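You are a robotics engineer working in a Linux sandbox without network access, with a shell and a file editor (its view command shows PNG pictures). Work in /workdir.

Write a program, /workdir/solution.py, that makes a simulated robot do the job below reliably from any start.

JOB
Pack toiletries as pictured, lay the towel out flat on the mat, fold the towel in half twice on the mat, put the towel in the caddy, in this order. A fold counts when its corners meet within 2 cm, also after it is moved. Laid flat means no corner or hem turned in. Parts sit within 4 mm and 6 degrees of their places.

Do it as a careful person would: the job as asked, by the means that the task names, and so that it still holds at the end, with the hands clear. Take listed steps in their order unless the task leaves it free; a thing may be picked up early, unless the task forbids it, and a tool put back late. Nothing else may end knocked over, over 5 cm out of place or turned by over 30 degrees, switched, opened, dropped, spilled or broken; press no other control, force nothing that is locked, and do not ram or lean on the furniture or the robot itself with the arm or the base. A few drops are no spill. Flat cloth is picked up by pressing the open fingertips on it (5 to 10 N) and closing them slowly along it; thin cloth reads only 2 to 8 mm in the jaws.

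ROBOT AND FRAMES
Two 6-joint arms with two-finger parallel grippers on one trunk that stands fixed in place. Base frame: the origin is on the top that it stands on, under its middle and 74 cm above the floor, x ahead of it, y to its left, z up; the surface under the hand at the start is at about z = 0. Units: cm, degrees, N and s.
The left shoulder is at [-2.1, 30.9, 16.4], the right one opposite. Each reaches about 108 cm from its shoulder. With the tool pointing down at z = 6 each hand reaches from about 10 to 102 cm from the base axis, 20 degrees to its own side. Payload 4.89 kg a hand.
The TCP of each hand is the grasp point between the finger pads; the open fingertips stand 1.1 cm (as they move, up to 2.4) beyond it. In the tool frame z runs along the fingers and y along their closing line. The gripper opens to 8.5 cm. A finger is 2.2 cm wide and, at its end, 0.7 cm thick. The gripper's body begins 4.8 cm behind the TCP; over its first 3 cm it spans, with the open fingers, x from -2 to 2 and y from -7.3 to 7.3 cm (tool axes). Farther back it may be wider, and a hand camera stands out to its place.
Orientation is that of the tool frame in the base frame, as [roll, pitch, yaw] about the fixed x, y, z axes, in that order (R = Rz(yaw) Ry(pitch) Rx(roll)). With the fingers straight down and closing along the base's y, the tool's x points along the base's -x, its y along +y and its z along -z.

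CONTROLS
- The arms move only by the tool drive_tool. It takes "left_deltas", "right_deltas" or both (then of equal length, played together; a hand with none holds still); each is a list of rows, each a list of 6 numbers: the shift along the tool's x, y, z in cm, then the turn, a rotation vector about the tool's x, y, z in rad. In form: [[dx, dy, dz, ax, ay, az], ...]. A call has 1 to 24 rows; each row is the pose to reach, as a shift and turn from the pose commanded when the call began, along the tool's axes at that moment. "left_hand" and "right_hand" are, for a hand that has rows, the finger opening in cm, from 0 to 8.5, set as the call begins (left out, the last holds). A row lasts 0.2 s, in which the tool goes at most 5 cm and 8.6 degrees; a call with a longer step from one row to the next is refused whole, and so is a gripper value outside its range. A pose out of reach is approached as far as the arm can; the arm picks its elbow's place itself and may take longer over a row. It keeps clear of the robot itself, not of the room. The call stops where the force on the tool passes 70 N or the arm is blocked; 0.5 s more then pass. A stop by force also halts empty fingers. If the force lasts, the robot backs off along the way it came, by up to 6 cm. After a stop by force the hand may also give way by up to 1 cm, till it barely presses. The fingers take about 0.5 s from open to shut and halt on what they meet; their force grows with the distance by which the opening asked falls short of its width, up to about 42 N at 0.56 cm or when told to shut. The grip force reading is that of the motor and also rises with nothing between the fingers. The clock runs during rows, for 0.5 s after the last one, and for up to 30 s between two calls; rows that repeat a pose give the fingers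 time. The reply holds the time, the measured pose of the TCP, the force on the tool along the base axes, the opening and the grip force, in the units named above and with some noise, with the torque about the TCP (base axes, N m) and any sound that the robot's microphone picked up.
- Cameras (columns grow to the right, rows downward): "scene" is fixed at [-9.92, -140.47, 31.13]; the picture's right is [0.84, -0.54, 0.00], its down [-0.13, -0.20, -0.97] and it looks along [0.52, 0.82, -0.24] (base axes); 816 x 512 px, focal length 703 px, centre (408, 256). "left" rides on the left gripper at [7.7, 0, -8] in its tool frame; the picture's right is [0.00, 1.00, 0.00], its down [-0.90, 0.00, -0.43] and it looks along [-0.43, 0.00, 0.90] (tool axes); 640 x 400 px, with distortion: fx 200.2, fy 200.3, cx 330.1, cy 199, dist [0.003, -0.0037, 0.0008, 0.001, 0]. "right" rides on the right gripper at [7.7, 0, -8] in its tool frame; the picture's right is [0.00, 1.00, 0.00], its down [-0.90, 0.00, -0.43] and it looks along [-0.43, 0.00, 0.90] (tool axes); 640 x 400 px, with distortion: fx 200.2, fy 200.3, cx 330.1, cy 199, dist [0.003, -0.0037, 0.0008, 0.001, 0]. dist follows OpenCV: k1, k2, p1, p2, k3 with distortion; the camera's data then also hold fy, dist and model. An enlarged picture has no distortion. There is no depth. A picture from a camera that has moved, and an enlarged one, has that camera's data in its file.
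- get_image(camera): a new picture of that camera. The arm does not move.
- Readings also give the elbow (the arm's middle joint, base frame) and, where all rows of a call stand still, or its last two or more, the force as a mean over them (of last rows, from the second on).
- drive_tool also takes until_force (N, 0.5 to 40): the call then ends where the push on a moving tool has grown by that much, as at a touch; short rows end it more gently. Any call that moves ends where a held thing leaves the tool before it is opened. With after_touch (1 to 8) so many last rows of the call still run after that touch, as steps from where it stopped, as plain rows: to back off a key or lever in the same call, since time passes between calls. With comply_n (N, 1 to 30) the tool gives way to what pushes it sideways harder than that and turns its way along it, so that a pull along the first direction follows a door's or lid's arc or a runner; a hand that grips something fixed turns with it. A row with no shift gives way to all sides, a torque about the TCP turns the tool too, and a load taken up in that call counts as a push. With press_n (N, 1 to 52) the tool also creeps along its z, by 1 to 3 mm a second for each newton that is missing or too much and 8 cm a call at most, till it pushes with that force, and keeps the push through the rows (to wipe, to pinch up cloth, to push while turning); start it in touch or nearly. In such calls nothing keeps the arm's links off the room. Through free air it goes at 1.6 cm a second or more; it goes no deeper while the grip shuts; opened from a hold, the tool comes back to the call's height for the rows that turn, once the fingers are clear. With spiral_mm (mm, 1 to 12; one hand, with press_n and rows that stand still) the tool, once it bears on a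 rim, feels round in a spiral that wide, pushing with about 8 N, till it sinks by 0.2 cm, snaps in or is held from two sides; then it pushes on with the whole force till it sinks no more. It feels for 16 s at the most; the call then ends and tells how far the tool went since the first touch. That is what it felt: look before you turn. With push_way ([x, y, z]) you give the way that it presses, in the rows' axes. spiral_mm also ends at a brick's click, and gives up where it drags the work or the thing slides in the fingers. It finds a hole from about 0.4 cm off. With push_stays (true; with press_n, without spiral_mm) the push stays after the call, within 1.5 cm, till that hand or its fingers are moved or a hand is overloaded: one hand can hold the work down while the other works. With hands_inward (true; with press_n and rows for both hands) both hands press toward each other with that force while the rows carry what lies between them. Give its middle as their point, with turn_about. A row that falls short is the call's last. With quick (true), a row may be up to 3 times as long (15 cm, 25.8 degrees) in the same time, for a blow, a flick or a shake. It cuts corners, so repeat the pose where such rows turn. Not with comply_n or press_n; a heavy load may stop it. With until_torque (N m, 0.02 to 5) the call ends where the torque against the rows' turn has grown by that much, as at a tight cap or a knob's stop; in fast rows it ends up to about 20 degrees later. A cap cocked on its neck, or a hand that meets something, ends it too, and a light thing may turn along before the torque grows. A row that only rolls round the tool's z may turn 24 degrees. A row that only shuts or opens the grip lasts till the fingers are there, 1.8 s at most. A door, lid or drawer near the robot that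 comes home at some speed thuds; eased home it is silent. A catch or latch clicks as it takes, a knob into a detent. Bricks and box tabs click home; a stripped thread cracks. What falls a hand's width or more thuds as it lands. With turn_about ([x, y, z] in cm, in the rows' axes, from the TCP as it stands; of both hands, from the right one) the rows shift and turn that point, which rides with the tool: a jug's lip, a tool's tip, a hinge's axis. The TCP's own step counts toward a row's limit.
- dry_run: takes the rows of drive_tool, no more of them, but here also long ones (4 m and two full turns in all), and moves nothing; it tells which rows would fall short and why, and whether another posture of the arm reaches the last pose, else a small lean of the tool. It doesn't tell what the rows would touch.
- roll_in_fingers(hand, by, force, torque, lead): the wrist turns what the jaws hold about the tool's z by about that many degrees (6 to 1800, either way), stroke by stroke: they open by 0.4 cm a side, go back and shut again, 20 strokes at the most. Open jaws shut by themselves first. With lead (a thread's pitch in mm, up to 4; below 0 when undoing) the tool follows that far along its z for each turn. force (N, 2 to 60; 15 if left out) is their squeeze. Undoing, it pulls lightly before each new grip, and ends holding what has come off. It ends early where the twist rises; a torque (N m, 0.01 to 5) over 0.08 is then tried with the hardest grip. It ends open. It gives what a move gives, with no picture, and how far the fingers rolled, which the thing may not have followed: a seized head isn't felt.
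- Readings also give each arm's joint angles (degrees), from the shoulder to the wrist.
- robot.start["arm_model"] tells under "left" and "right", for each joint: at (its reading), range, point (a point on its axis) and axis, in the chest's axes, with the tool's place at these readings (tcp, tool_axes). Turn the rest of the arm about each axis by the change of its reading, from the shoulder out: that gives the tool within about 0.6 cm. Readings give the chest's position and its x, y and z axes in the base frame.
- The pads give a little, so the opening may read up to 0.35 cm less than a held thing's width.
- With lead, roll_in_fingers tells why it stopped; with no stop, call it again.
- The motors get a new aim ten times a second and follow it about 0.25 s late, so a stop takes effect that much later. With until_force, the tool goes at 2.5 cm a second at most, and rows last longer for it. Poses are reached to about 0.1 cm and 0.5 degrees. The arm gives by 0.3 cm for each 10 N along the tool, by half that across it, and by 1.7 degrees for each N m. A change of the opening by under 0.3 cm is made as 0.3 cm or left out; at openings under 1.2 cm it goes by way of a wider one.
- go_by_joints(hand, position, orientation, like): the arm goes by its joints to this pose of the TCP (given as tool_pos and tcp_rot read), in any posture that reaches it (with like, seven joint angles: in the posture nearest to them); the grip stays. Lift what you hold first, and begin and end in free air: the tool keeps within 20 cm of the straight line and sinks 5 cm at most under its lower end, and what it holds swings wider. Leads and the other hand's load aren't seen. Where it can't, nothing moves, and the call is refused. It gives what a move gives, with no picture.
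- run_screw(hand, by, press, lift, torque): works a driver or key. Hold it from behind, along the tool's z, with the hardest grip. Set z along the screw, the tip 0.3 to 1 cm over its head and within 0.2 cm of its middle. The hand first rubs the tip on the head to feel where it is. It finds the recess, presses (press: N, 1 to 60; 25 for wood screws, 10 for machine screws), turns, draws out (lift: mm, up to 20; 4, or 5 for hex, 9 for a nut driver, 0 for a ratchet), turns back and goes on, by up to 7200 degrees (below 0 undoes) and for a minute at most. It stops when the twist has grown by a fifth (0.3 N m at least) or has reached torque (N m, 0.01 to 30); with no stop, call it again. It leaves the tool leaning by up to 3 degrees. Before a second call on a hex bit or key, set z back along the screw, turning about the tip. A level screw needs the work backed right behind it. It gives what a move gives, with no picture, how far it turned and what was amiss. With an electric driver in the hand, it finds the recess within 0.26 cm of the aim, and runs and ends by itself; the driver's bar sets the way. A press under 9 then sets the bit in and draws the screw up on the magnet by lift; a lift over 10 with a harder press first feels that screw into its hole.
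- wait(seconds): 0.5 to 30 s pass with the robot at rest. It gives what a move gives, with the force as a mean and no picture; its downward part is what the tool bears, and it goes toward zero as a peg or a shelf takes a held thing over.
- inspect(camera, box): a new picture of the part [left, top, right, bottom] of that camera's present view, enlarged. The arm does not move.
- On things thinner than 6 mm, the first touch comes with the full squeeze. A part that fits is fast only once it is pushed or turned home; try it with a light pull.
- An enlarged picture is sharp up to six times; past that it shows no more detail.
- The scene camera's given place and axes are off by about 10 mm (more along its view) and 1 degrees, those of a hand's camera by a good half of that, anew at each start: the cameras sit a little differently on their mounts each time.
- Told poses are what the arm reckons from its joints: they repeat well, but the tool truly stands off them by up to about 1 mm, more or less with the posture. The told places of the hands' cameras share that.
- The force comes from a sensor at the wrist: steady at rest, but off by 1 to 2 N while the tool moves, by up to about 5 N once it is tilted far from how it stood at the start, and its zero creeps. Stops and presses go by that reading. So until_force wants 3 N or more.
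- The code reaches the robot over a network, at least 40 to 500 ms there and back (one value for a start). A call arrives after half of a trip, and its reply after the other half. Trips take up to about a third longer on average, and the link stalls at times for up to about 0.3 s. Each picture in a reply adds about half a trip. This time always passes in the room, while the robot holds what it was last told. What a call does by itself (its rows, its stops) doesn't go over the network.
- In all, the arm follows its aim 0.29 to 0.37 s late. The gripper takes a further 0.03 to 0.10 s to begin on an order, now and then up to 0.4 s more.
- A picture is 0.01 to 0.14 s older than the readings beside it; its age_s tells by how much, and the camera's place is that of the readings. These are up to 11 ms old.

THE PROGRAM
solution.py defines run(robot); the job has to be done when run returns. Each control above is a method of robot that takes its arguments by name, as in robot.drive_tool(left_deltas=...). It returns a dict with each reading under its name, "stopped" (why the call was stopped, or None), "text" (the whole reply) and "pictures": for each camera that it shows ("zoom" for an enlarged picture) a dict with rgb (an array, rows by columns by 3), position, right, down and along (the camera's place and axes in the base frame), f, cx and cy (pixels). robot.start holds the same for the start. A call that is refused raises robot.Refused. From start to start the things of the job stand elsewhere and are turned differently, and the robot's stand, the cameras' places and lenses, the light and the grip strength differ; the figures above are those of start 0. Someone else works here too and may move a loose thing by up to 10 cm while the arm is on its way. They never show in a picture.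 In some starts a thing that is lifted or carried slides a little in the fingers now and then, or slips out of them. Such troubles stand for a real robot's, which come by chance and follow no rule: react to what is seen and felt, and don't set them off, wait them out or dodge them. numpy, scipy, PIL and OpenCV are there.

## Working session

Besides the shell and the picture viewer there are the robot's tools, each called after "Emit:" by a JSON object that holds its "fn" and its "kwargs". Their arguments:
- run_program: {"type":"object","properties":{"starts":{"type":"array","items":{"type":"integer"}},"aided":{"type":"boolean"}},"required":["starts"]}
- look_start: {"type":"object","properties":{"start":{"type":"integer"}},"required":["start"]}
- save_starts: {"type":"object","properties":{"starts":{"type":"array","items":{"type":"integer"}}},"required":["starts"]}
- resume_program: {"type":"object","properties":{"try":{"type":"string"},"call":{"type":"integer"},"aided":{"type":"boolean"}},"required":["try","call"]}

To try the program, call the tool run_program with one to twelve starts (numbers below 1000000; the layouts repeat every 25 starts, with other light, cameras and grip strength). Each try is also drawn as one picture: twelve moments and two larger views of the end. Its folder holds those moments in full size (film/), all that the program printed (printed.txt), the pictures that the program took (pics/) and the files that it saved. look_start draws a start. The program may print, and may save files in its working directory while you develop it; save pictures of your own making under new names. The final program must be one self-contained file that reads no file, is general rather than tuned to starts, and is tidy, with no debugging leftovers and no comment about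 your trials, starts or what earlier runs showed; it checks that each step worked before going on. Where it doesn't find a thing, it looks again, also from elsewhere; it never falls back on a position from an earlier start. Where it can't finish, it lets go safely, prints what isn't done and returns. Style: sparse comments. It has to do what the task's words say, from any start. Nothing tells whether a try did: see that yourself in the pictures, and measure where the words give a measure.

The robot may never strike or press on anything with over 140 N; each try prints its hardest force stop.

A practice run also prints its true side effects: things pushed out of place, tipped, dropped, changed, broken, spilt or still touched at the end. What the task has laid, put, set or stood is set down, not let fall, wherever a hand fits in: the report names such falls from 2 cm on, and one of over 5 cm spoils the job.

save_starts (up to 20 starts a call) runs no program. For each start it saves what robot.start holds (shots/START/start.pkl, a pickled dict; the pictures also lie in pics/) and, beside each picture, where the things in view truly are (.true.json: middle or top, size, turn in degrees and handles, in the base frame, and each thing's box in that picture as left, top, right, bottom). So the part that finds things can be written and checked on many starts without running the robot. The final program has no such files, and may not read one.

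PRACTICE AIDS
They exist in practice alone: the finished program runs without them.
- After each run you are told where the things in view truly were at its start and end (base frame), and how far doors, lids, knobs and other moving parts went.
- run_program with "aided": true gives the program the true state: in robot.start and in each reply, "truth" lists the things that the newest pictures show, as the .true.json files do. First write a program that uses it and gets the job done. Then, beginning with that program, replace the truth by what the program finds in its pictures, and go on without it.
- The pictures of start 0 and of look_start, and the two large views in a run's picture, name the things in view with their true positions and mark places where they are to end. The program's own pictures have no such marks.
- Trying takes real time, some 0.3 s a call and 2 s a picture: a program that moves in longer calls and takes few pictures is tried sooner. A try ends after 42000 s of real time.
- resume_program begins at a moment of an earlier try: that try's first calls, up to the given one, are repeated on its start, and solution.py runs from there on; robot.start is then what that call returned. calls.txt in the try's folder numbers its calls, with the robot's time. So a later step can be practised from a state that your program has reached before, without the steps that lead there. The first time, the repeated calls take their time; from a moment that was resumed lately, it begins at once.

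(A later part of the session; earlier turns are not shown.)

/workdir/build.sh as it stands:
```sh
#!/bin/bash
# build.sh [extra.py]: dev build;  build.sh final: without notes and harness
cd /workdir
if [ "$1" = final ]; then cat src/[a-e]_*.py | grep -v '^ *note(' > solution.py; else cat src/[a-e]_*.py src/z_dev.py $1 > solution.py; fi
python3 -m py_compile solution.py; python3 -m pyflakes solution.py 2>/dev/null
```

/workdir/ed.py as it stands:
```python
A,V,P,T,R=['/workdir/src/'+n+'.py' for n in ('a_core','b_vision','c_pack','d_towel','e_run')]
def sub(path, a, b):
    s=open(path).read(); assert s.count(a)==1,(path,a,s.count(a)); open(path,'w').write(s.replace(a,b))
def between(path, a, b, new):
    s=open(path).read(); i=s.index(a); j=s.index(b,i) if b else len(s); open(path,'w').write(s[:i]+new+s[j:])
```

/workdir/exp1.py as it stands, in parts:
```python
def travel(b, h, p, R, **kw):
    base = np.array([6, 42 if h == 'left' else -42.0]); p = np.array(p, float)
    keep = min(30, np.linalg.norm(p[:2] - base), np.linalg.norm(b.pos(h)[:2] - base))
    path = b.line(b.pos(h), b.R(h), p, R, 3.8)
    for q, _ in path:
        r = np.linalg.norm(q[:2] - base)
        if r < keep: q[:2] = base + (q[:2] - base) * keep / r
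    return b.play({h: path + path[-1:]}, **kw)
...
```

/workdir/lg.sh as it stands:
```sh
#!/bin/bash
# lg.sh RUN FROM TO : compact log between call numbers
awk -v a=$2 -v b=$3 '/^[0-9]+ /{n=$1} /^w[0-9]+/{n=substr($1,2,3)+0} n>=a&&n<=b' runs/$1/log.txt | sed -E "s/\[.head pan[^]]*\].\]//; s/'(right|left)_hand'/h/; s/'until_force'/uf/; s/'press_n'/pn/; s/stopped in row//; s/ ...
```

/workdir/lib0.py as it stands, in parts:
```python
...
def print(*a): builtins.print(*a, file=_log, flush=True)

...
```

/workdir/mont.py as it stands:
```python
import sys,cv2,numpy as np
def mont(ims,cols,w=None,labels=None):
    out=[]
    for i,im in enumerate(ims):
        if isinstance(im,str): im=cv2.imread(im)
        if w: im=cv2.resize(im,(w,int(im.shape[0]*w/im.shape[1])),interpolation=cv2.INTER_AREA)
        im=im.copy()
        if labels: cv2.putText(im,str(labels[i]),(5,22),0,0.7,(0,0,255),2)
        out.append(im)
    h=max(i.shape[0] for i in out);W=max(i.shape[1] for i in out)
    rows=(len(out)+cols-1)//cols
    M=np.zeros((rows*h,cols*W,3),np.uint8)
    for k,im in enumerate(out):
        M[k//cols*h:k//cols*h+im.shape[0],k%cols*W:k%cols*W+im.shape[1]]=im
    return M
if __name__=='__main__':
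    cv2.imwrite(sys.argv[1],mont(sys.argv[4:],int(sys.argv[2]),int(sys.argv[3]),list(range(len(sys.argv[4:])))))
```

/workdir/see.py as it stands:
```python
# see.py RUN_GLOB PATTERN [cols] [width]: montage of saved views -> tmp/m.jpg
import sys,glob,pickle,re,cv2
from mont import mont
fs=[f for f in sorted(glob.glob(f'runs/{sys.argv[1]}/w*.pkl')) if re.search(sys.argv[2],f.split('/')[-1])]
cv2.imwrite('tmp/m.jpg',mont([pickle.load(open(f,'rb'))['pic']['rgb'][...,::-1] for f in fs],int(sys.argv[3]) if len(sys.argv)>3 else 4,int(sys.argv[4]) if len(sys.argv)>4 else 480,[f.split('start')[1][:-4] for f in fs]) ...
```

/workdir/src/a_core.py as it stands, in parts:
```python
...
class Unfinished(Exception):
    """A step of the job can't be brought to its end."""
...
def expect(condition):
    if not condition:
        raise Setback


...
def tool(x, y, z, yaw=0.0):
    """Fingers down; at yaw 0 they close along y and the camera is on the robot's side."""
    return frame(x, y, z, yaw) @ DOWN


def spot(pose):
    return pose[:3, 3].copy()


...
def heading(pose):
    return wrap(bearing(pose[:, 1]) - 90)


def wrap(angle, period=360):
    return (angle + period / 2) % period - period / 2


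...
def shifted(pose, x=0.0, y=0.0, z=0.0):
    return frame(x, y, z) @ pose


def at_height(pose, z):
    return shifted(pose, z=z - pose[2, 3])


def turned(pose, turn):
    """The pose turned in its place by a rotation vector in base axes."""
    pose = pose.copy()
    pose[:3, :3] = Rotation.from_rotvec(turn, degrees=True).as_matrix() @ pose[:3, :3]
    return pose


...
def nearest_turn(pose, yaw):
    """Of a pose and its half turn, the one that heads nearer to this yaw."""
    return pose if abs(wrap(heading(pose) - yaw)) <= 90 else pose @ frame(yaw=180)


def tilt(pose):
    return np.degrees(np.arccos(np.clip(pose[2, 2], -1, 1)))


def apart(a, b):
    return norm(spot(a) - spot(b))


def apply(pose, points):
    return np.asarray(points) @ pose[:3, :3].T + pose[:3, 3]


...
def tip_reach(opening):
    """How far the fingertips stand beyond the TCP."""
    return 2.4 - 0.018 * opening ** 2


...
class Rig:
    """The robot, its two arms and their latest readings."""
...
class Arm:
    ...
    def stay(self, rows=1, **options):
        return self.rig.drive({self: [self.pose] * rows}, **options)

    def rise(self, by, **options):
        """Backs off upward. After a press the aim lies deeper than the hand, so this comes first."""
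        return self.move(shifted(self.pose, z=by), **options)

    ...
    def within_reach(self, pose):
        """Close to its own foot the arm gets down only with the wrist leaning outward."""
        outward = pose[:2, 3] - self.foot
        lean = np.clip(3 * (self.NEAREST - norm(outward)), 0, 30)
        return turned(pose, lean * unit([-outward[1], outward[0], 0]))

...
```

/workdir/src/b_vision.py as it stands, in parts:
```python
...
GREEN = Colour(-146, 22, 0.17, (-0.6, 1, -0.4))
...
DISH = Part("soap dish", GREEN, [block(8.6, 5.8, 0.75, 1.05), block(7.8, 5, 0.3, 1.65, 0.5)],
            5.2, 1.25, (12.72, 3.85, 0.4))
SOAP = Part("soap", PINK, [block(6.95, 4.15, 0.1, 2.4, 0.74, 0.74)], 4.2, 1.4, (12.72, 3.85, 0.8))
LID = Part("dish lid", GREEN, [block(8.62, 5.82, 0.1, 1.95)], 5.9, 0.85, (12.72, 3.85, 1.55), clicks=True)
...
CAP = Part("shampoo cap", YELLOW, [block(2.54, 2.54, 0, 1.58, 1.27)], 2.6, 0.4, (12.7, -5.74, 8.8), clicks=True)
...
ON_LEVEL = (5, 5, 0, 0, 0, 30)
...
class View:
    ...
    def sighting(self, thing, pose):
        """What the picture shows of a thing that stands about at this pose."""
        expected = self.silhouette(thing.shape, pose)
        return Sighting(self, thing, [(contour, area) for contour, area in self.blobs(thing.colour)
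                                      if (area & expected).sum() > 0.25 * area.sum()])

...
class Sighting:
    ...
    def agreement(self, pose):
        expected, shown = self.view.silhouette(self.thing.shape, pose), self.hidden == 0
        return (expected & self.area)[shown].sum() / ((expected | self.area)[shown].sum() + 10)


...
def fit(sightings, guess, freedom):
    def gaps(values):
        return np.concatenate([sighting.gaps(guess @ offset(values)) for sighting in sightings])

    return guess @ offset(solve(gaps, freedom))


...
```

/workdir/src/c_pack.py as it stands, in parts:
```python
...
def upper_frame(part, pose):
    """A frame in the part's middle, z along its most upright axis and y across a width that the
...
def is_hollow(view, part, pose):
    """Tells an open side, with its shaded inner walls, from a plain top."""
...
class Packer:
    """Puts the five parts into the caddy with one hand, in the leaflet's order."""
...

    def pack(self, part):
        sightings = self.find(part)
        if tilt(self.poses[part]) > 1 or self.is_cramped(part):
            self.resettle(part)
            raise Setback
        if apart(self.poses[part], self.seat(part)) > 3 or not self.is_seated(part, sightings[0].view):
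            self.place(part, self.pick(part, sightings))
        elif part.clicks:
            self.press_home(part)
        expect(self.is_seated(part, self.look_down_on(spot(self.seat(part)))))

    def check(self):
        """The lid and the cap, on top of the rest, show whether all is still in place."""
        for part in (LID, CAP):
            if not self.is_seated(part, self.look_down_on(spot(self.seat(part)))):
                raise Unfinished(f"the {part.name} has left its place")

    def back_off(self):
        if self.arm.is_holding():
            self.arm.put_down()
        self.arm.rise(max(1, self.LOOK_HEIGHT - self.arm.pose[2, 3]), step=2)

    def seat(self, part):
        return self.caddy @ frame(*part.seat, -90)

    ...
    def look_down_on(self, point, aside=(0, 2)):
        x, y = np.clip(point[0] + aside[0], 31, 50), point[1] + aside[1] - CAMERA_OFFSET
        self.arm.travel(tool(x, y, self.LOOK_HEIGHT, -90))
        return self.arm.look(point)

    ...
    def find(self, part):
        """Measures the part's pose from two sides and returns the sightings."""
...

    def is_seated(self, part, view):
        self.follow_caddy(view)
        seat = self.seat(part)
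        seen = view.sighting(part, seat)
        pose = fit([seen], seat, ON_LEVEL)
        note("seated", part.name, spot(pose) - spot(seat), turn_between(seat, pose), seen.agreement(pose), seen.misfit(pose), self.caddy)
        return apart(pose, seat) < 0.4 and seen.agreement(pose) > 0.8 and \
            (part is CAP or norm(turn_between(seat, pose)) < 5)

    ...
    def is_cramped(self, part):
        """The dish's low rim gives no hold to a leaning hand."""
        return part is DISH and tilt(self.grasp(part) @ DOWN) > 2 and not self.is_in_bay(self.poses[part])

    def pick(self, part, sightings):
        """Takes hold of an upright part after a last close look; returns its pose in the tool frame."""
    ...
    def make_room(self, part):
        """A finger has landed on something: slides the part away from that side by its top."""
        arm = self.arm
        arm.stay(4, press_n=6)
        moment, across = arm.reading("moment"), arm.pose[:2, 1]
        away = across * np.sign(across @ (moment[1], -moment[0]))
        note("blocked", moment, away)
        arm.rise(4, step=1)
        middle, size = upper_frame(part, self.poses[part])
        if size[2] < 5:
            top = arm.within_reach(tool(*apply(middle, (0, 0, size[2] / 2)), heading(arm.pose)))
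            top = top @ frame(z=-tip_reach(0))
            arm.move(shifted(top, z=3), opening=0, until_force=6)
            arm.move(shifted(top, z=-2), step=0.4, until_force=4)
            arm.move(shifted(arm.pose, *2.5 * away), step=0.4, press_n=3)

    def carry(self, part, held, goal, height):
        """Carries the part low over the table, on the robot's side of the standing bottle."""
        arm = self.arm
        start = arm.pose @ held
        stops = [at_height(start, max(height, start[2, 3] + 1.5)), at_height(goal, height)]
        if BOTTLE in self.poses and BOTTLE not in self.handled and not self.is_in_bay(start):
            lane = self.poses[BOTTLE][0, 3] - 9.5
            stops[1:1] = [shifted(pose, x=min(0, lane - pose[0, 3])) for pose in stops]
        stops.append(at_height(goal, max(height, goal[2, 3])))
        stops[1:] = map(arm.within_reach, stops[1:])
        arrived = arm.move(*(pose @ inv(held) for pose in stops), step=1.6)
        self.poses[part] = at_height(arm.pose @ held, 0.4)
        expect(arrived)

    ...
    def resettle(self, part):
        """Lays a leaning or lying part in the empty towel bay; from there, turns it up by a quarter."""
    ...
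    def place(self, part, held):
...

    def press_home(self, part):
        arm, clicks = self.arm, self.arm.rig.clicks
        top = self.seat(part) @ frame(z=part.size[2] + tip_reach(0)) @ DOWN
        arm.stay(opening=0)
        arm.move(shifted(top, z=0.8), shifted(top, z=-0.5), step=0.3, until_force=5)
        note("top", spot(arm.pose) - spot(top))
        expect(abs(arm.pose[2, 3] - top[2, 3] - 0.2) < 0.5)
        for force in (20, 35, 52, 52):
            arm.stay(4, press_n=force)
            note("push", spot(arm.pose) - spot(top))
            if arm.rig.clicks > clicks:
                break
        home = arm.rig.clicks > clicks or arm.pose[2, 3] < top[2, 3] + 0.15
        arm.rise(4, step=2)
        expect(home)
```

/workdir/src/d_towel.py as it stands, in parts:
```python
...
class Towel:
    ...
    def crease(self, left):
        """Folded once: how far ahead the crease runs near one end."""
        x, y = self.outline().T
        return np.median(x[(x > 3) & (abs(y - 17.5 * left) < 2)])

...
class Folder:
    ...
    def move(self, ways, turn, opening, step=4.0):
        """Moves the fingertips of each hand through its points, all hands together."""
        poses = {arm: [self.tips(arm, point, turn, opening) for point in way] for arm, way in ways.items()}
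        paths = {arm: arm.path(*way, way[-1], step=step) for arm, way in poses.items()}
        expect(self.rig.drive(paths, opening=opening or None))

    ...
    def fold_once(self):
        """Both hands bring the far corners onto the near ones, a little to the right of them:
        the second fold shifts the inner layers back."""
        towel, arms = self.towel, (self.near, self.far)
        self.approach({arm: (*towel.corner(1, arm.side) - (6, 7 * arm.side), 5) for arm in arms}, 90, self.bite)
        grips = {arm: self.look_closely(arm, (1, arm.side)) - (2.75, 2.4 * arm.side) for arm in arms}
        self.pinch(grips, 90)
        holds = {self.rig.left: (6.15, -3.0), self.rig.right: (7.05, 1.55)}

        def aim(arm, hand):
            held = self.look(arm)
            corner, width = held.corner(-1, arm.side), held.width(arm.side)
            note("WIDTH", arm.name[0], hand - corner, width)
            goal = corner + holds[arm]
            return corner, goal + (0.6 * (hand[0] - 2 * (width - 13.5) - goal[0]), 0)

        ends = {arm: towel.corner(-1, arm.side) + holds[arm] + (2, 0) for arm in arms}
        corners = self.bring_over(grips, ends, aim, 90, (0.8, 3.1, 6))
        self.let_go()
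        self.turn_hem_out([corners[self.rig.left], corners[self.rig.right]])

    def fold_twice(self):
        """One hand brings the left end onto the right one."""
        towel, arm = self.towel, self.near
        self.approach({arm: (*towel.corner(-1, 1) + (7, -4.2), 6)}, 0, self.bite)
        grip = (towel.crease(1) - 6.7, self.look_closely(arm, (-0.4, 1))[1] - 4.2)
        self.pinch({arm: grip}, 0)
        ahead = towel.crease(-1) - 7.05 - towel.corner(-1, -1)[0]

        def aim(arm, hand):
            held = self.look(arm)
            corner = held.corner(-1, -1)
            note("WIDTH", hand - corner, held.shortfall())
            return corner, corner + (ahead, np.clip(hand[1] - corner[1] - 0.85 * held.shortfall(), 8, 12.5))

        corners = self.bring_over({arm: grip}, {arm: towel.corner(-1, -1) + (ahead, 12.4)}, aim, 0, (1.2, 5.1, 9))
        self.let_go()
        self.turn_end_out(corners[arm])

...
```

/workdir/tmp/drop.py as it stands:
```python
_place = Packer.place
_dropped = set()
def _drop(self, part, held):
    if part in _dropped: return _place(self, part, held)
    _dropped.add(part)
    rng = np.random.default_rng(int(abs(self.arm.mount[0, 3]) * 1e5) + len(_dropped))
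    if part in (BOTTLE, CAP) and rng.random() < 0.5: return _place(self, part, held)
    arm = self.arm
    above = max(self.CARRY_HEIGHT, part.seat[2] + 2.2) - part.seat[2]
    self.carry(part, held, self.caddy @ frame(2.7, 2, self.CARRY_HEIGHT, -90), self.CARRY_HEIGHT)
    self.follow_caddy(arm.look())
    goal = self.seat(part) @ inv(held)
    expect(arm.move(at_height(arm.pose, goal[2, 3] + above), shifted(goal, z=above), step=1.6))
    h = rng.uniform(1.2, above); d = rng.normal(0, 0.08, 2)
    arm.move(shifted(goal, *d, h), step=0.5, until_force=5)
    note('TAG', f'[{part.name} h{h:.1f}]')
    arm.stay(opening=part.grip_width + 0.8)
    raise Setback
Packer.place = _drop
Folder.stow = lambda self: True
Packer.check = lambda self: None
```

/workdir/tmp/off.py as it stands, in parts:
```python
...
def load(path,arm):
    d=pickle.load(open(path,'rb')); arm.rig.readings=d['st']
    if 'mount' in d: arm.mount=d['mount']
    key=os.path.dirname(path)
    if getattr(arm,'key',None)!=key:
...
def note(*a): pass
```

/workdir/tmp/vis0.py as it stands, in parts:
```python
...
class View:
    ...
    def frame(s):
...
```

```bash
cd /workdir && ./lg.sh 102_start64 24 76 150 | grep -v "genexpr\|hollow\|^w"; echo; ./lg.sh 102_start54 67 82 150 | grep -v "genexpr\|hollow\|^w"; echo;  ./lg.sh 102_start30 111 137 150 | grep -v "genexpr\|hollow\|^w"
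```

```text
24 _drop r t=50.5 p=[45.74,-86.68,7.79] r=[-179.7,0.2,91.5] F=[-0.2,-0.1,-0.6] o=5.19 g=26.5 {uf: 5} 
 = soap dish [45.7,-86.8,5.4] -88.0 0
 # TAG [soap dish h4.1]
25 _drop r t=51.7 p=[45.74,-86.67,7.79] r=[-179.7,0.2,91.5] F=[-0.2,0.3,-0.3] o=6.01 g=0.1 {h: 6.0} 
 = soap dish [46.4,-87.7,2.0] -86.0 0
 # SETBACK _drop:raise Setback
26 rise r t=53.5 p=[45.67,-86.68,14.44] r=[-179.7,0.2,91.5] F=[0.3,0.3,-0.3] o=6.01 g=0.0 
 # upright soap dish [ 46.46 -87.7 1.01 94. ] 0.34
 # seated soap dish [ 0.94 -0.68 0. ] [0. 0. 2.63] 0.96 1.09 [ 33.17 -91.06 0. 1.24]
32 pick r t=65.0 p=[46.47,-87.7,6.11] r=[179.8,0.2,94.0] F=[0.2,0.7,-0.1] o=6.8 g=0.0 {uf: 8} 
 # close [ 46.45 -87.69 1.03 93.99] [[0.31 0.98] [0.42 0.97] [0.55 0.99]]
34 grip r t=67.1 p=[46.42,-87.69,4.85] r=[179.8,-0.4,94.0] F=[0.2,0.7,1.2] o=6.8 g=0.4 {uf: 6} STOP row 3 (right hand): touch 
35 make_room r t=68.7 p=[46.5,-87.72,4.75] r=[179.6,-0.4,94.0] F=[-0.4,1.9,5.9] o=6.89 g=1.6 {pn: 6} 
 # blocked [-0.1,-0.27,0.04] [-1. -0.07]
36 rise r t=70.7 p=[46.48,-87.68,8.61] r=[180.0,-0.5,94.0] F=[-0.1,0.6,0.0] o=6.8 g=0.1 
37 make_room r t=72.0 p=[46.39,-87.65,8.02] r=[94.0] F=[-0.5,0.2,0.0] o=0.0 g=27.3 {uf: 6,h: 0.0} 
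38 make_room r t=75.3 p=[46.47,-87.72,3.89] r=[94.0] F=[-0.3,0.4,1.4] o=0.0 g=27.2 {uf: 4} STOP row 13 (right hand): touch 
 = soap dish [46.5,-87.7,1.9] -86.0 0
39 make_room r t=77.7 p=[43.97,-87.88,3.88] r=[94.0] F=[2.2,1.1,3.4] o=0.0 g=23.6 {pn: 3} 
 = caddy [33.7,-91.5,1.6] -88.0 0
 = soap dish [44.7,-88.9,1.9] -88.0 0
 # SETBACK grip:raise Setback
40 rise r t=79.9 p=[43.97,-87.9,14.38] r=[94.0] F=[0.1,0.1,-0.3] o=0.0 g=27.4 
 = soap dish [44.7,-88.9,2.0] -88.0 0
 # upright soap dish [ 44.73 -88.8 0.85 91.42] 1.38
 # other [ 44.68 -88.77 1.14 91.55] 13.10 0.97
 # resettle soap dish [ 44.86 -88.76 1.95 -88.45] [8.6 5.8 1.65] 0 [ 33.6 -88.05 1.22 -88.76]
46 grip r t=93.1 p=[45.2,-88.85,3.45] r=[-166.9,-0.4,91.7] F=[-0.3,-0.7,-0.2] o=7.81 g=0.1 {uf: 6} 
47 grip r t=99.2 p=[45.2,-88.9,3.87] r=[-166.8,-0.1,91.6] F=[-2.4,-0.4,7.3] o=6.2 g=33.9 {h: 5.1} 
 = caddy [34.1,-91.6,1.6] -88.0 0
 = soap dish [45.1,-88.9,2.0] -88.0 0
48 carry r t=103.0 p=[33.46,-88.08,6.94] r=[-180.0,0.3,91.7] F=[0.4,0.4,-0.3] o=5.08 g=0.1 
 = caddy [30.9,-91.7,1.6] -88.0 0
 = soap dish [41.9,-88.9,2.0] -87.0 0
49 put_down r t=106.5 p=[33.48,-88.06,2.47] r=[-180.0,0.3,91.7] F=[0.3,0.7,0.8] o=5.08 g=0.0 {uf: 4} STOP row 14 (right hand): touch 
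 = soap dish [41.9,-88.9,1.9] -87.0 0
50 put_down r t=107.7 p=[33.48,-88.06,2.47] r=[-180.0,0.3,91.7] F=[0.4,0.3,0.0] o=6.69 g=0.1 {h: 6.7} 
 = soap dish [41.9,-88.9,2.0] -87.0 0
51 resettle r t=109.9 p=[33.46,-88.05,7.47] r=[-180.0,0.3,91.7] F=[0.0,0.6,-0.1] o=6.71 g=0.2 
 # SETBACK pack:raise Setback
52 rise r t=111.7 p=[33.45,-88.11,14.48] r=[-180.0,0.3,91.7] F=[0.0,-0.1,-0.5] o=6.69 g=0.1 
 # upright soap dish [ 42.34 -89.11 0.17 93.01] 1.45
 # other [ 41.97 -88.92 1.1 92.09] 12.29 0.57
 # resettle soap dish [ 42.14 -88.89 1.91 -87.91] [8.6 5.8 1.65] 0 [ 33.6 -88.05 1.22 -88.76]
58 grip r t=124.1 p=[42.37,-88.93,3.48] r=[-167.7,1.1,92.3] F=[-0.6,0.1,0.0] o=7.81 g=0.1 {uf: 6} 
59 grip r t=130.1 p=[42.38,-88.95,3.56] r=[-168.0,1.2,92.3] F=[-1.7,0.1,2.5] o=6.2 g=33.7 {h: 5.1} 
 = caddy [31.4,-91.7,1.6] -88.0 0
 = soap dish [42.3,-88.9,2.0] -88.0 0
60 carry r t=133.5 p=[33.5,-88.1,6.89] r=[179.6,-0.1,91.0] F=[0.2,0.5,-4.3] o=6.01 g=29.0 
 = caddy [22.8,-90.6,4.1] -89.0 1
 = soap dish [33.7,-88.0,5.3] -89.0 14
61 put_down r t=136.2 p=[33.49,-88.1,4.29] r=[179.8,0.5,91.0] F=[0.4,0.6,1.3] o=6.01 g=28.2 {uf: 4} STOP row 10 (right hand): touch 
 = caddy [22.8,-90.6,1.6] -89.0 0
 = soap dish [33.7,-88.1,2.6] -89.0 14
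62 put_down r t=137.3 p=[33.5,-88.11,4.28] r=[-179.7,0.3,91.0] F=[0.2,0.0,0.0] o=7.63 g=0.0 {h: 7.6} 
 = soap dish [33.9,-88.1,2.0] -89.0 0
63 resettle r t=139.5 p=[33.51,-88.1,9.26] r=[-179.7,0.2,91.0] F=[-0.5,0.5,-0.5] o=7.63 g=0.0 
 # SETBACK pack:raise Setback
64 rise r t=141.2 p=[33.53,-88.09,14.48] r=[-179.7,0.3,91.0] F=[0.2,0.2,-0.3] o=7.63 g=0.0 
 # upright soap dish [ 33.94 -88.02 1.1 90.63] 0.40
70 pick r t=152.2 p=[33.96,-88.07,6.18] r=[-180.0,-0.2,90.8] F=[0.3,0.1,0.1] o=6.84 g=0.1 {uf: 8} 
 # close [ 33.93 -88.02 1.11 90.75] [[0.58 0.97] [0.26 0.97] [0.49 0.96]]
72 grip r t=154.8 p=[33.95,-87.96,4.4] r=[-179.7,-0.2,90.7] F=[-0.1,0.2,0.0] o=6.84 g=0.0 {uf: 6} STOP row 3 (right hand): touch 
73 grip r t=160.8 p=[33.9,-87.97,4.48] r=[180.0,-0.2,90.7] F=[-0.9,-0.6,2.4] o=5.81 g=33.5 {h: 4.5} 
 = caddy [23.3,-90.6,1.6] -89.0 0
 = soap dish [34.3,-88.1,2.0] -89.0 0
74 grip r t=162.0 p=[33.91,-87.98,4.38] r=[180.0,-0.2,90.7] F=[0.6,-0.2,0.0] o=7.77 g=0.0 {h: 7.7} 
 # SETBACK grip:raise Setback
75 rise r t=164.2 p=[33.96,-88.0,14.53] r=[180.0,-0.2,90.7] F=[0.1,0.0,-0.5] o=7.77 g=0.1 

67 _drop r t=119.6 p=[48.22,-48.15,6.31] r=[-179.9,0.5,87.8] F=[0.3,-0.2,0.2] o=5.83 g=25.4 {uf: 5} 
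 = soap dish lid [48.2,-48.0,4.7] -92.0 0
 # TAG [dish lid h2.1]
68 _drop r t=120.8 p=[48.22,-48.15,6.31] r=[-179.9,0.5,87.8] F=[0.1,-0.4,0.3] o=6.76 g=0.1 {h: 6.7} 
 = soap dish lid [48.1,-48.1,2.9] -92.0 3
 # SETBACK _drop:raise Setback
69 rise r t=122.8 p=[48.17,-48.12,14.54] r=[-179.9,0.5,87.8] F=[0.5,-0.1,0.1] o=6.76 g=0.1 
 # upright dish lid [ 48.06 -48.29 1.81 86.29] 1.35
 # other [ 47.98 -48.23 1.92 87.77] 3.25 1.08
 # seated dish lid [ 0.22 -0.3 0. ] [ 0. 0. -2.09] 0.93 0.95 [ 35.16 -51.36 0. -2.13]
74 press_home r t=129.1 p=[42.01,-47.11,14.4] r=[90.0] F=[1.2,-0.4,-0.2] o=0.0 g=19.5 {h: 0.0} 
75 press_home r t=134.7 p=[46.32,-47.79,8.87] r=[88.5] F=[0.3,0.4,0.7] o=0.0 g=19.6 {uf: 5} 
76 press_home r t=137.9 p=[48.03,-48.07,6.43] r=[88.0] F=[0.7,-0.2,1.3] o=0.0 g=17.2 {uf: 5} STOP row 13 (right hand): touch 
 = soap dish [48.1,-47.8,1.2] -92.0 0
 # top [ 0.01 -0.09 0.53]
77 press_home r t=139.5 p=[48.02,-48.09,6.32] r=[88.1] F=[-2.1,-2.3,18.1] o=0.0 g=16.7 {pn: 20} 
 = soap dish lid [48.1,-48.1,2.8] -92.0 4
 # push [ 0. -0.11 0.42]
78 press_home r t=141.1 p=[48.1,-48.11,6.27] r=[179.8,-0.4,88.1] F=[-3.7,1.2,34.3] o=0.0 g=17.2 {pn: 35} 
 = soap dish [48.2,-47.8,1.2] -92.0 0
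 = pink soap [48.2,-47.9,2.0] -91.0 0
 = soap dish lid [48.2,-48.1,2.8] -92.0 4
 # push [ 0.08 -0.13 0.37]
79 press_home r t=142.6 p=[48.11,-48.12,6.25] r=[179.9,-0.5,88.1] F=[-10.6,0.3,53.3] o=0.0 g=17.5 {pn: 52} 
 # push [ 0.09 -0.14 0.35]
80 press_home r t=144.2 p=[48.11,-48.12,6.25] r=[179.9,-0.5,88.2] F=[-10.8,0.1,53.2] o=0.0 g=17.0 {pn: 52} 
 # push [ 0.09 -0.14 0.35]
81 rise r t=145.8 p=[47.99,-47.94,8.28] r=[88.0] F=[0.5,0.3,-0.6] o=0.0 g=19.9 
 = soap dish [48.2,-47.8,1.3] -92.0 0
 = pink soap [48.1,-47.9,2.0] -91.0 0
 = soap dish lid [48.2,-48.1,2.9] -92.0 3
 # SETBACK press_home:expect(home)
82 rise r t=147.6 p=[47.97,-47.95,14.48] r=[88.0] F=[0.6,0.1,-0.4] o=0.0 g=19.7 

111 _drop r t=197.5 p=[49.17,-47.74,13.59] r=[-179.5,-0.1,89.8] F=[-0.3,-0.8,-0.8] o=2.59 g=23.3 {uf: 5} 
 = shampoo cap [49.2,-47.7,11.8] 90.0 0
 # TAG [shampoo cap h2.1]
112 _drop r t=198.6 p=[49.17,-47.85,13.59] r=[-179.5,-0.1,89.8] F=[-0.3,-0.2,-1.0] o=3.4 g=0.1 {h: 3.4} ['heard: thud']
 = shampoo cap [46.9,-43.4,3.9] 90.0 90
 # SETBACK _drop:raise Setback
113 rise r t=199.8 p=[49.14,-47.77,14.53] r=[-179.5,-0.1,89.8] F=[-0.1,-1.1,-1.2] o=3.4 g=0.1 
 # upright shampoo cap [ 47.49 -44.15 1.49 -91.57] 2.06
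 # other [ 47.67 -43.54 3.75 -161.73] 86.39 0.81
 # resettle shampoo cap [ 46.88 -43.52 3.8 -1.9 ] [1.58 2.54 2.54] 0 [ 36.95 -38.83 1.67 -90.14]
119 grip r t=210.4 p=[46.88,-43.51,10.74] r=[180.0,0.3,178.0] F=[0.0,0.2,1.0] o=4.52 g=0.1 {uf: 6} STOP row 2 (right hand): touch 
 = travel shampoo [49.2,-47.5,5.0] -90.0 0
120 make_room r t=212.0 p=[46.91,-43.56,10.71] r=[-179.7,0.4,177.9] F=[-1.9,-0.7,6.2] o=4.55 g=1.6 {pn: 6} 
 # blocked [-0.05,-0.05,-0.03] [0.04 1. ]
121 rise r t=213.9 p=[46.89,-43.56,14.45] r=[179.9,0.3,178.0] F=[-0.5,-0.5,-1.1] o=4.52 g=0.1 
 = travel shampoo [49.2,-47.5,5.1] -90.0 0
122 make_room r t=216.4 p=[46.87,-43.49,10.49] r=[179.9,-0.2,178.0] F=[-0.1,-0.7,-0.6] o=0.0 g=29.5 {uf: 6,h: 0.0} 
123 make_room r t=219.0 p=[46.91,-43.5,7.61] r=[179.9,-0.2,178.0] F=[-0.4,-0.1,0.0] o=0.0 g=29.0 {uf: 4} STOP row 10 (right hand): touch 
 = soap dish [49.2,-37.8,1.3] -90.0 0
 = pink soap [49.3,-37.7,2.0] -91.0 0
 = soap dish lid [49.2,-37.8,2.6] -90.0 0
 = shampoo cap [46.9,-43.4,3.9] 89.0 90
124 make_room r t=221.3 p=[47.01,-41.0,7.12] r=[179.9,-0.2,178.0] F=[-0.5,-1.1,-0.6] o=0.0 g=28.6 {pn: 3} 
 = caddy [36.6,-41.5,1.6] -90.0 0
 = soap dish [49.3,-37.4,1.3] -90.0 0
 = pink soap [49.4,-37.3,2.0] -91.0 0
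 = travel shampoo [49.3,-47.1,5.1] -90.0 0
 = soap dish lid [49.3,-37.4,2.6] -90.0 0
 = shampoo cap [47.0,-43.0,3.9] 90.0 90
 # SETBACK grip:raise Setback
125 rise r t=223.1 p=[46.96,-41.01,14.54] r=[178.0] F=[-0.2,-0.2,-0.7] o=0.0 g=29.0 
 # upright shampoo cap [ 46.99 -43.06 2.45 173.91] 2.72
 # other [ 47.75 -42.99 4.08 90.78] 95.03 1.05
 # resettle shampoo cap [ 46.96 -42.99 4.01 -0.4 ] [1.58 2.54 2.54] 0 [ 36.95 -38.83 1.67 -90.14]
131 grip r t=236.1 p=[47.0,-42.99,10.74] r=[179.6] F=[0.1,-0.1,0.5] o=4.55 g=0.0 {uf: 6} STOP row 2 (right hand): touch 
 = travel shampoo [49.3,-47.1,5.0] -90.0 0
132 make_room r t=237.6 p=[47.01,-42.97,10.73] r=[179.5] F=[-1.4,-1.1,5.4] o=4.55 g=1.1 {pn: 6} 
 # blocked [-0.03,-0.07,-0.02] [0.01 1. ]
133 rise r t=239.5 p=[46.96,-42.98,14.5] r=[179.6] F=[-0.2,-1.2,-0.9] o=4.55 g=0.0 
 = travel shampoo [49.3,-47.1,5.1] -90.0 0
134 make_room r t=242.0 p=[47.0,-42.99,10.65] r=[179.6] F=[0.0,-0.7,-0.2] o=0.0 g=29.7 {uf: 6,h: 0.0} 
135 make_room r t=244.7 p=[46.98,-43.03,7.59] r=[179.6] F=[-0.5,-1.4,0.6] o=0.0 g=30.0 {uf: 4} STOP row 10 (right hand): touch 
136 make_room r t=247.0 p=[46.95,-40.52,7.05] r=[179.6] F=[-0.6,-0.7,-0.9] o=0.0 g=29.9 {pn: 3} 
 = caddy [36.6,-41.3,1.6] -89.0 0
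 = soap dish [49.3,-37.1,1.3] -89.0 0
 = pink soap [49.4,-37.0,2.0] -91.0 0
 = travel shampoo [49.4,-46.8,5.1] -89.0 0
 = soap dish lid [49.3,-37.1,2.6] -89.0 0
 = shampoo cap [47.0,-42.7,3.9] 91.0 90
 # SETBACK grip:raise Setback
137 rise r t=248.7 p=[46.96,-40.52,14.54] r=[179.5] F=[0.4,-0.7,-0.4] o=0.0 g=30.3 
```

```bash
cd /workdir && grep -n "^103 " runs/102_start44/log.txt | cut -c1-420; sed -n '103,106p' runs/102_start44/calls.txt | cut -c1-250; grep -h "passed its limit" runs/*/log.txt | sed -E 's/.*^([0-9]+ \S+).*//; s/^([0-9]+ \S+ .).* o=(\S+) g=(\S+).*limit at ([0-9]+) N.*/\1 o=\2 g=\3 \4N/' | sort | uniq -c | sort -k7 | tail -20; echo; grep -H "held thing left" runs/*/log.txt | grep -E " (carry|place|_drop|put_down|rise) r" | sed -E 's/runs.(\S+).log.txt:([0-9]+ \S+) r t=(\S+) p=(\[[^]]*\]).* o=(\S+) .*/\1 \2 \4 \5/' ; python3 see.py 102_start64 'w0(11|28|30|66|68)' 3 640
```

```text
194:103 put_down r t=186.9 p=[36.84, -37.33, 6.81] r=[-179.9, 0.1, -122.6] F=[0.2, 0.1, -0.3] o=2.88 g=0.1 {'until_force': 4} STOP row 4 (right hand): the force on the tool passed its limit at 182 N (the readings are from after the stop); the commanded pose is now the m 
103 186.9 s drive_tool
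104 188.1 s drive_tool
105 190.2 s drive_tool
106 191.5 s drive_tool
     14 
      1  t=87.8 p=[28.26, 13.99, 23.95] r=[177.2, -1.8, 178.9] F=[-1.0, -45.8, -7.0] M=[1.31, -0.36, 0.39] o=6.52 g=0.0 stop=stopped in row 1 (left hand): the force on the tool passed its limit at 89 N (the readings are from after the 

019_start2 20 carry [31.62, -45.42, 7.16] 4.64
019_start6 78 carry [44.25, -81.32, 11.15] 2.4
019_start6 80 place [47.09, -98.25, 11.31] 2.23
021_start12 21 carry [30.84, -21.15, 7.84] 4.51
021_start12 97 carry [43.55, -28.11, 13.08] 2.08
021_start14 90 carry [44.77, -79.2, 13.08] 2.08
021_start19 99 carry [28.15, -24.66, 7.41] 1.85
021_start2 81 carry [35.91, -67.17, 13.06] 2.12
021_start2 90 carry [33.06, -59.62, 7.05] 3.6
021_start9 81 carry [41.55, -78.35, 13.06] 2.12
022_start2 86 rise [37.98, -44.23, 3.07] 0.0
022_start22 86 rise [36.38, -33.8, 3.15] 0.0
052_start19 101 carry [38.97, -42.83, 13.76] 1.92
052_start2 21 carry [33.44, -52.25, 7.66] 4.52
052_start24 21 carry [31.48, -43.44, 7.69] 4.52
052_start9 21 carry [30.37, -76.57, 7.68] 4.48
054_start2 14 rise [39.37, -7.96, 9.22] 5.08
077_start32 21 carry [28.93, -22.57, 7.79] 4.61
077_start33 57 carry [34.2, -58.5, 7.23] 5.21
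094_start52 93 carry [43.35, -48.89, 13.0] 2.03
102_start44 93 carry [37.32, -23.69, 13.0] 2.08
102_start44 162 place [42.45, -37.94, 13.66] 1.96
102_start59 23 _drop [46.2, -89.61, 7.71] 4.52
102_start59 188 carry [33.95, -89.79, 7.0] 5.12
5
```

View /workdir/tmp/m.jpg

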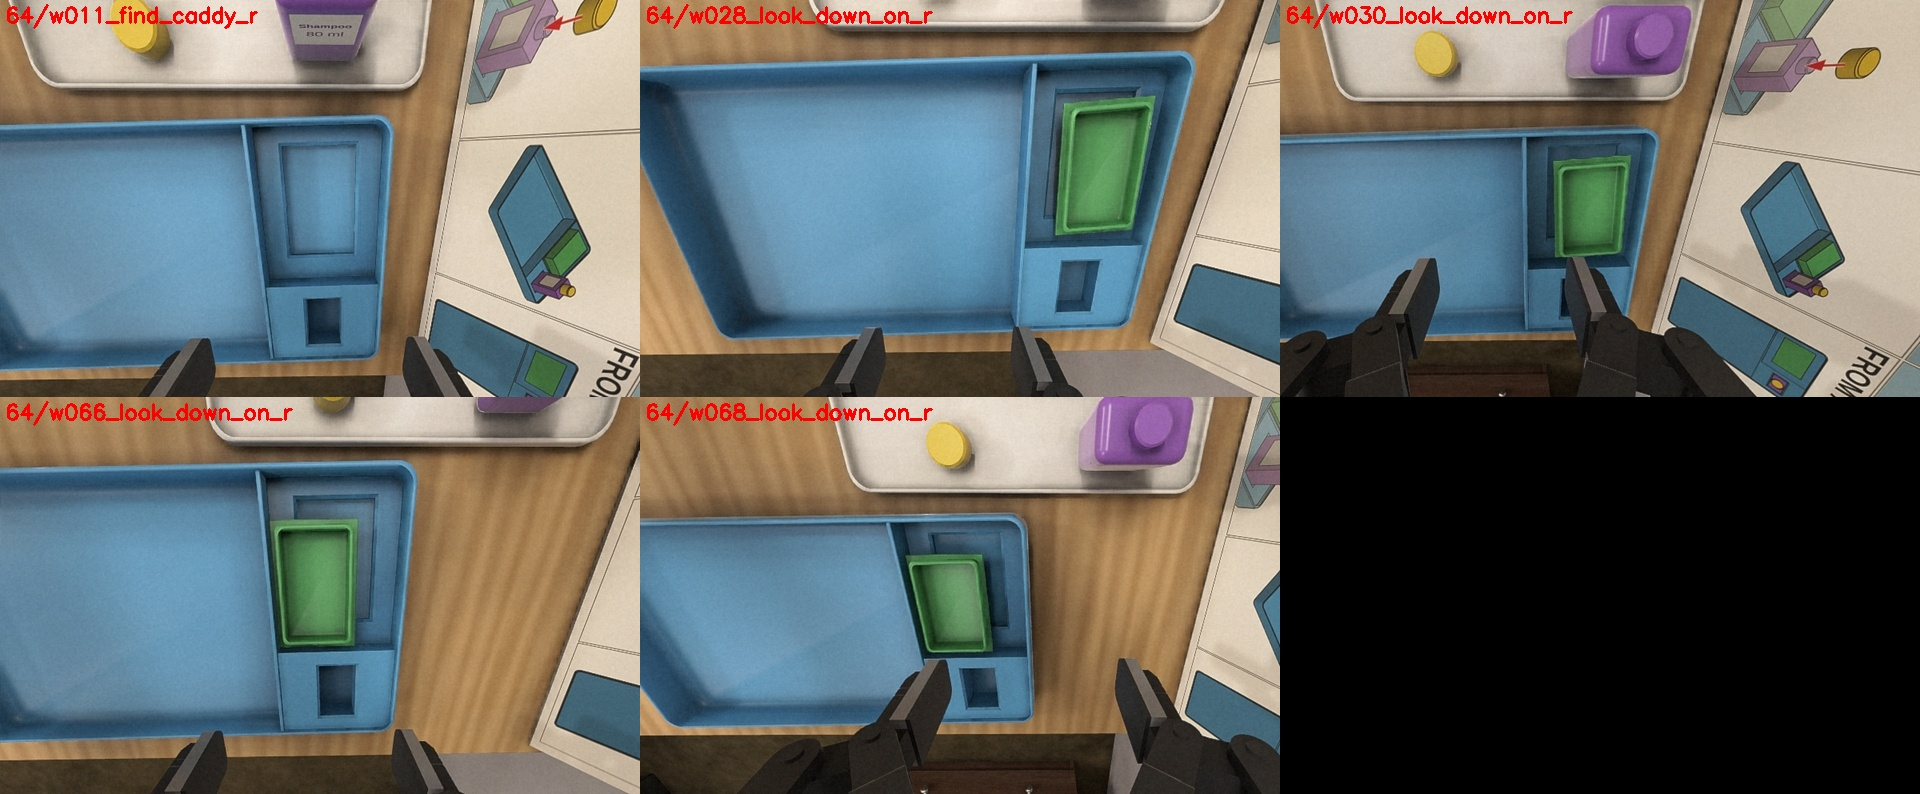

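```bash
cd /workdir && cat > tmp/e.py <<'EOF'
from ed import *
sub(T,"(6.15, -3.0)","(6.2, -2.95)")
sub(T,"towel.crease(-1) - 7.05","towel.crease(-1) - 7")
between(P,"    def pack(self, part):","    def back_off",'''    def pack(self, part):
        """A part that has slipped from the fingers may lie in its seat, just beside it or anyhow."""
        if part in self.handled and self.is_seated(part) and (not part.clicks or self.press_home(part)):
            return
        sightings = self.find(part)
        pose = self.poses[part]
        if part in (DISH, SOAP, LID) and apart(pose, self.seat(part)) < 4 and tilt(pose) < 30:
            self.slide(part, self.seat(part))
            raise Setback
        if tilt(pose) > 1 or self.is_cramped(part):
            self.resettle(part)
            raise Setback
        self.place(part, self.pick(part, sightings))
        expect(self.is_seated(part))

    def check(self):
        """The lid and the cap, on top of the rest, show whether all is still in place."""
        for part in (LID, CAP):
            if not self.is_seated(part):
                raise Unfinished(f"the {part.name} has left its place")

''')
sub(P,'''    def is_seated(self, part, view):
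''','''    def is_seated(self, part):
        view = self.look_down_on(spot(self.seat(part)))
''')
between(P,"        middle, size = upper_frame(part, self.poses[part])\n        if size[2] < 5:","    def carry(",'''        middle, size = upper_frame(part, self.poses[part])
        if size[2] < 5:
            self.slide(part, shifted(middle, *2.5 * away))

    def slide(self, part, goal):
        """Takes the part's middle to the goal under fingertips that press on its top."""
        arm = self.arm
        middle, size = upper_frame(part, self.poses[part])
        opening = max(0, size[0] - 4.5)
        top = nearest_turn(tool(*apply(middle, (0, 0, size[2] / 2)), heading(middle) + 90), -45)
        top = arm.within_reach(top) @ frame(z=-tip_reach(opening))
        note("slide", middle, tilt(middle), goal)
        arm.travel(at_height(top, self.LOOK_HEIGHT), opening=opening)
        expect(arm.move(shifted(top, z=2), until_force=6))
        arm.move(shifted(top, z=-2), step=0.4, until_force=4)
        end = turned(shifted(arm.pose, *(goal - middle)[:2, 3]), (0, 0, wrap(heading(goal) - heading(middle), 180)))
        arm.move(end, step=0.3, press_n=3)

''')
sub(P,'''            self.press_home(part)

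    def slid''','''            expect(self.press_home(part))

    def slid''')
sub(P,'''        arm.stay(opening=0)
        arm.move(shifted(top, z=0.8), shifted(top, z=-0.5), step=0.3, until_force=5)
        note("top", spot(arm.pose) - spot(top))
        expect(abs(arm.pose[2, 3] - top[2, 3] - 0.2) < 0.5)
        for force in (20, 35, 52, 52):
            arm.stay(4, press_n=force)
            note("push", spot(arm.pose) - spot(top))
            if arm.rig.clicks > clicks:
                break
        home = arm.rig.clicks > clicks or arm.pose[2, 3] < top[2, 3] + 0.15
        arm.rise(4, step=2)
        expect(home)
''','''        arm.stay(opening=0)
        arm.travel(shifted(top, z=1.8), 0)
        arm.move(shifted(top, z=-0.5), step=0.3, until_force=5)
        note("top", spot(arm.pose) - spot(top))
        on_top = abs(arm.pose[2, 3] - top[2, 3] - 0.2) < 0.5
        for force in (20, 35, 52, 52):
            if on_top and arm.rig.clicks == clicks:
                arm.stay(4, press_n=force)
                note("push", spot(arm.pose) - spot(top))
        home = on_top and (arm.rig.clicks > clicks or arm.pose[2, 3] < top[2, 3] + 0.15)
        arm.rise(4, step=2)
        return home
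''')
sub(P,'''    def press_home(self, part):
''','''    def press_home(self, part):
        """Presses on a lid or cap with the shut fingers; tells whether it has clicked or sits low enough."""
''')
EOF
PYTHONPATH=. python3 tmp/e.py; grep -B3 -A6 "press_home r" runs/100_start59/log.txt | grep -v "^ *=" | cut -c1-140 | head -40; grep -h "# top" runs/{094,100,102}*/log.txt | awk '{print $NF}' | tr -d ']' | sort -n | tr '\n' ' '
```

```text
63 place r t=133.1 p=[46.16, -89.58, 4.38] r=[179.9, 0.1, 86.4] F=[0.0, 0.6, -0.6] o=6.77 g=0.0 {'right_hand': 6.7}  
64 rise r t=134.6 p=[46.17, -89.56, 7.33] r=[179.9, 0.0, 86.9] F=[0.2, 0.3, -0.7] o=6.77 g=0.0   
65 press_home r t=136.0 p=[46.18, -89.57, 7.38] r=[179.9, 0.0, 86.9] F=[-0.2, 0.1, -0.9] o=0.0 g=19.4 {'right_hand': 0.0}  
66 press_home r t=138.1 p=[46.12, -89.57, 6.24] r=[179.9, 0.0, 86.4] F=[-0.1, 0.3, 0.6] o=0.0 g=22.6 {'until_force': 5} STOP row 7 (right ha
  # top [-0.02  0.04  0.34]
67 press_home r t=139.8 p=[46.15, -89.56, 6.03] r=[179.9, 0.0, 86.4] F=[-2.3, 5.7, 17.3] o=0.0 g=22.9 {'press_n': 20}  ['heard: snap']
  # push [0.01 0.05 0.13]
68 rise r t=141.5 p=[46.15, -89.57, 9.19] r=[180.0, 0.0, 86.4] F=[-0.1, 0.5, -0.4] o=0.0 g=19.6   
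    0.12 0.13 0.14 0.14 0.15 0.16 0.17 0.17 0.18 0.19 0.19 0.19 0.19 0.21 0.22 0.23 0.23 0.23 0.23 0.24 0.24 0.24 0.26 0.26 0.26 0.26 0.26 0.26 0.26 0.27 0.28 0.28 0.32 0.32 0.34 0.46 0.47 0.47 0.48 0.48 0.48 0.49 0.49 0.49 0.5 0.51 0.53 0.53 
```

```bash
cd /workdir && cat > tmp/h1.py <<'EOF'
import sys,re
exec(open('/workdir/tmp/off.py').read())
rig=Rig(Fake); vals=[]
def note(*a):
    if a[0]=='hollow': vals.append(a[2])
out={}
for d in sorted(glob.glob('runs/094_*')+glob.glob('runs/10[02]_*')):
    for w,name,cad in re.findall(r'\n(w\d+\S+)\n  # seated (soap dish|soap|dish lid) .*\[(.*?)\]',open(d+'/log.txt').read())[:4]:
        v=load(f'{d}/{w}.pkl',rig.right); p=Packer(rig.right); p.caddy=frame(*map(float,cad.split()))
        part=DISH if name=='soap dish' else LID
        seat=p.seat(part); seen=v.sighting(part,seat); pose=fit([seen],seat,ON_LEVEL); is_hollow(v,part,pose)
        out.setdefault(name,[]).append((vals[-1],apart(pose,seat),seen.agreement(pose)))
for k,v in out.items(): print(k); print(np.array(v).T)
EOF
python3 tmp/h1.py
```

```text
soap dish
[[6.11 6.08 5.76 6.31 6.65 6.05 6.94 5.57 5.39 6.59 5.63 6.23 6.53 5.58 8.34 6.28 6.69 5.62 6.16 6.58 6.71 6.22 5.89 6.74]
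 [0.05 0.03 0.06 0.09 0.1  0.09 0.1  0.03 0.07 0.05 0.03 0.11 0.03 0.04 0.11 0.09 0.04 0.07 0.13 0.12 0.14 0.11 0.02 0.07]
 [0.96 0.96 0.95 0.96 0.97 0.96 0.96 0.95 0.96 0.95 0.96 0.96 0.97 0.97 0.96 0.95 0.96 0.96 0.96 0.97 0.96 0.96 0.95 0.95]]
soap
[[15.26 15.18 14.88 13.1  15.46 12.7  11.68 14.74 14.38 13.52 14.36 14.1  14.22 15.66 13.53 10.76 11.22 15.46 11.   15.35 14.42 13.99 13.16 14.39]
 [ 0.27  0.26  0.21  0.28  0.22  0.18  0.37  0.38  0.32  0.29  0.26  0.31  0.31  0.2   0.27  0.32  0.31  0.25  0.27  0.23  0.33  0.34  0.34  0.26]
 [ 0.81  0.79  0.8   0.8   0.82  0.8   0.8   0.8   0.23  0.79  0.81  0.8   0.81  0.81  0.8   0.8   0.79  0.81  0.79  0.82  0.8   0.23  0.22  0.81]]
dish lid
[[0.26 0.31 0.62 0.68 0.55 0.65 0.43 0.41 0.65 0.47 0.46 0.64 0.44 0.45 0.31 0.32 0.6  0.6  0.43 0.42 0.5  0.48 0.33 0.34 0.65 0.69 0.33 0.3  0.27 0.27 0.39 0.7  0.68 0.64 0.55]
 [0.01 0.02 0.07 0.08 0.03 0.02 0.09 0.08 0.04 0.04 0.04 0.08 0.02 0.01 0.01 0.01 0.09 0.09 0.07 0.07 0.08 0.08 0.04 0.04 0.01 0.01 0.14 0.16 0.04 0.05 0.16 0.09 0.13 0.07 0.16]
 [0.99 0.99 0.99 0.99 0.99 0.99 0.99 0.99 0.98 0.99 0.99 0.99 0.99 0.99 0.99 0.98 1.   0.98 0.99 0.99 0.99 0.99 0.99 0.98 0.99 0.99 0.99 0.98 0.99 0.99 0.99 0.99 0.99 0.99 0.99]]
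```

```bash
cd /workdir && cat > tmp/e.py <<'EOF'
from ed import *
sub(P,'''        return apart(pose, seat) < 0.4 and''','''        if part.colour is GREEN and is_hollow(view, part, pose) != (part is DISH):
            return False
        return apart(pose, seat) < 0.4 and''')
EOF
PYTHONPATH=. python3 tmp/e.py
sed -i 's/h = rng.uniform(1.2, above); d = rng.normal(0, 0.08, 2)/h = rng.uniform(2, above) if part is not CAP else 1.3; d = rng.normal(0, {CAP: 0.03, BOTTLE: 0.2}.get(part, 0.6), 2)/' tmp/drop.py; grep -c "CAP: 0.03" tmp/drop.py; ./build.sh tmp/drop.py; rm -rf tmp/src_102; cp -r src tmp/src_102
```

```text
1
```

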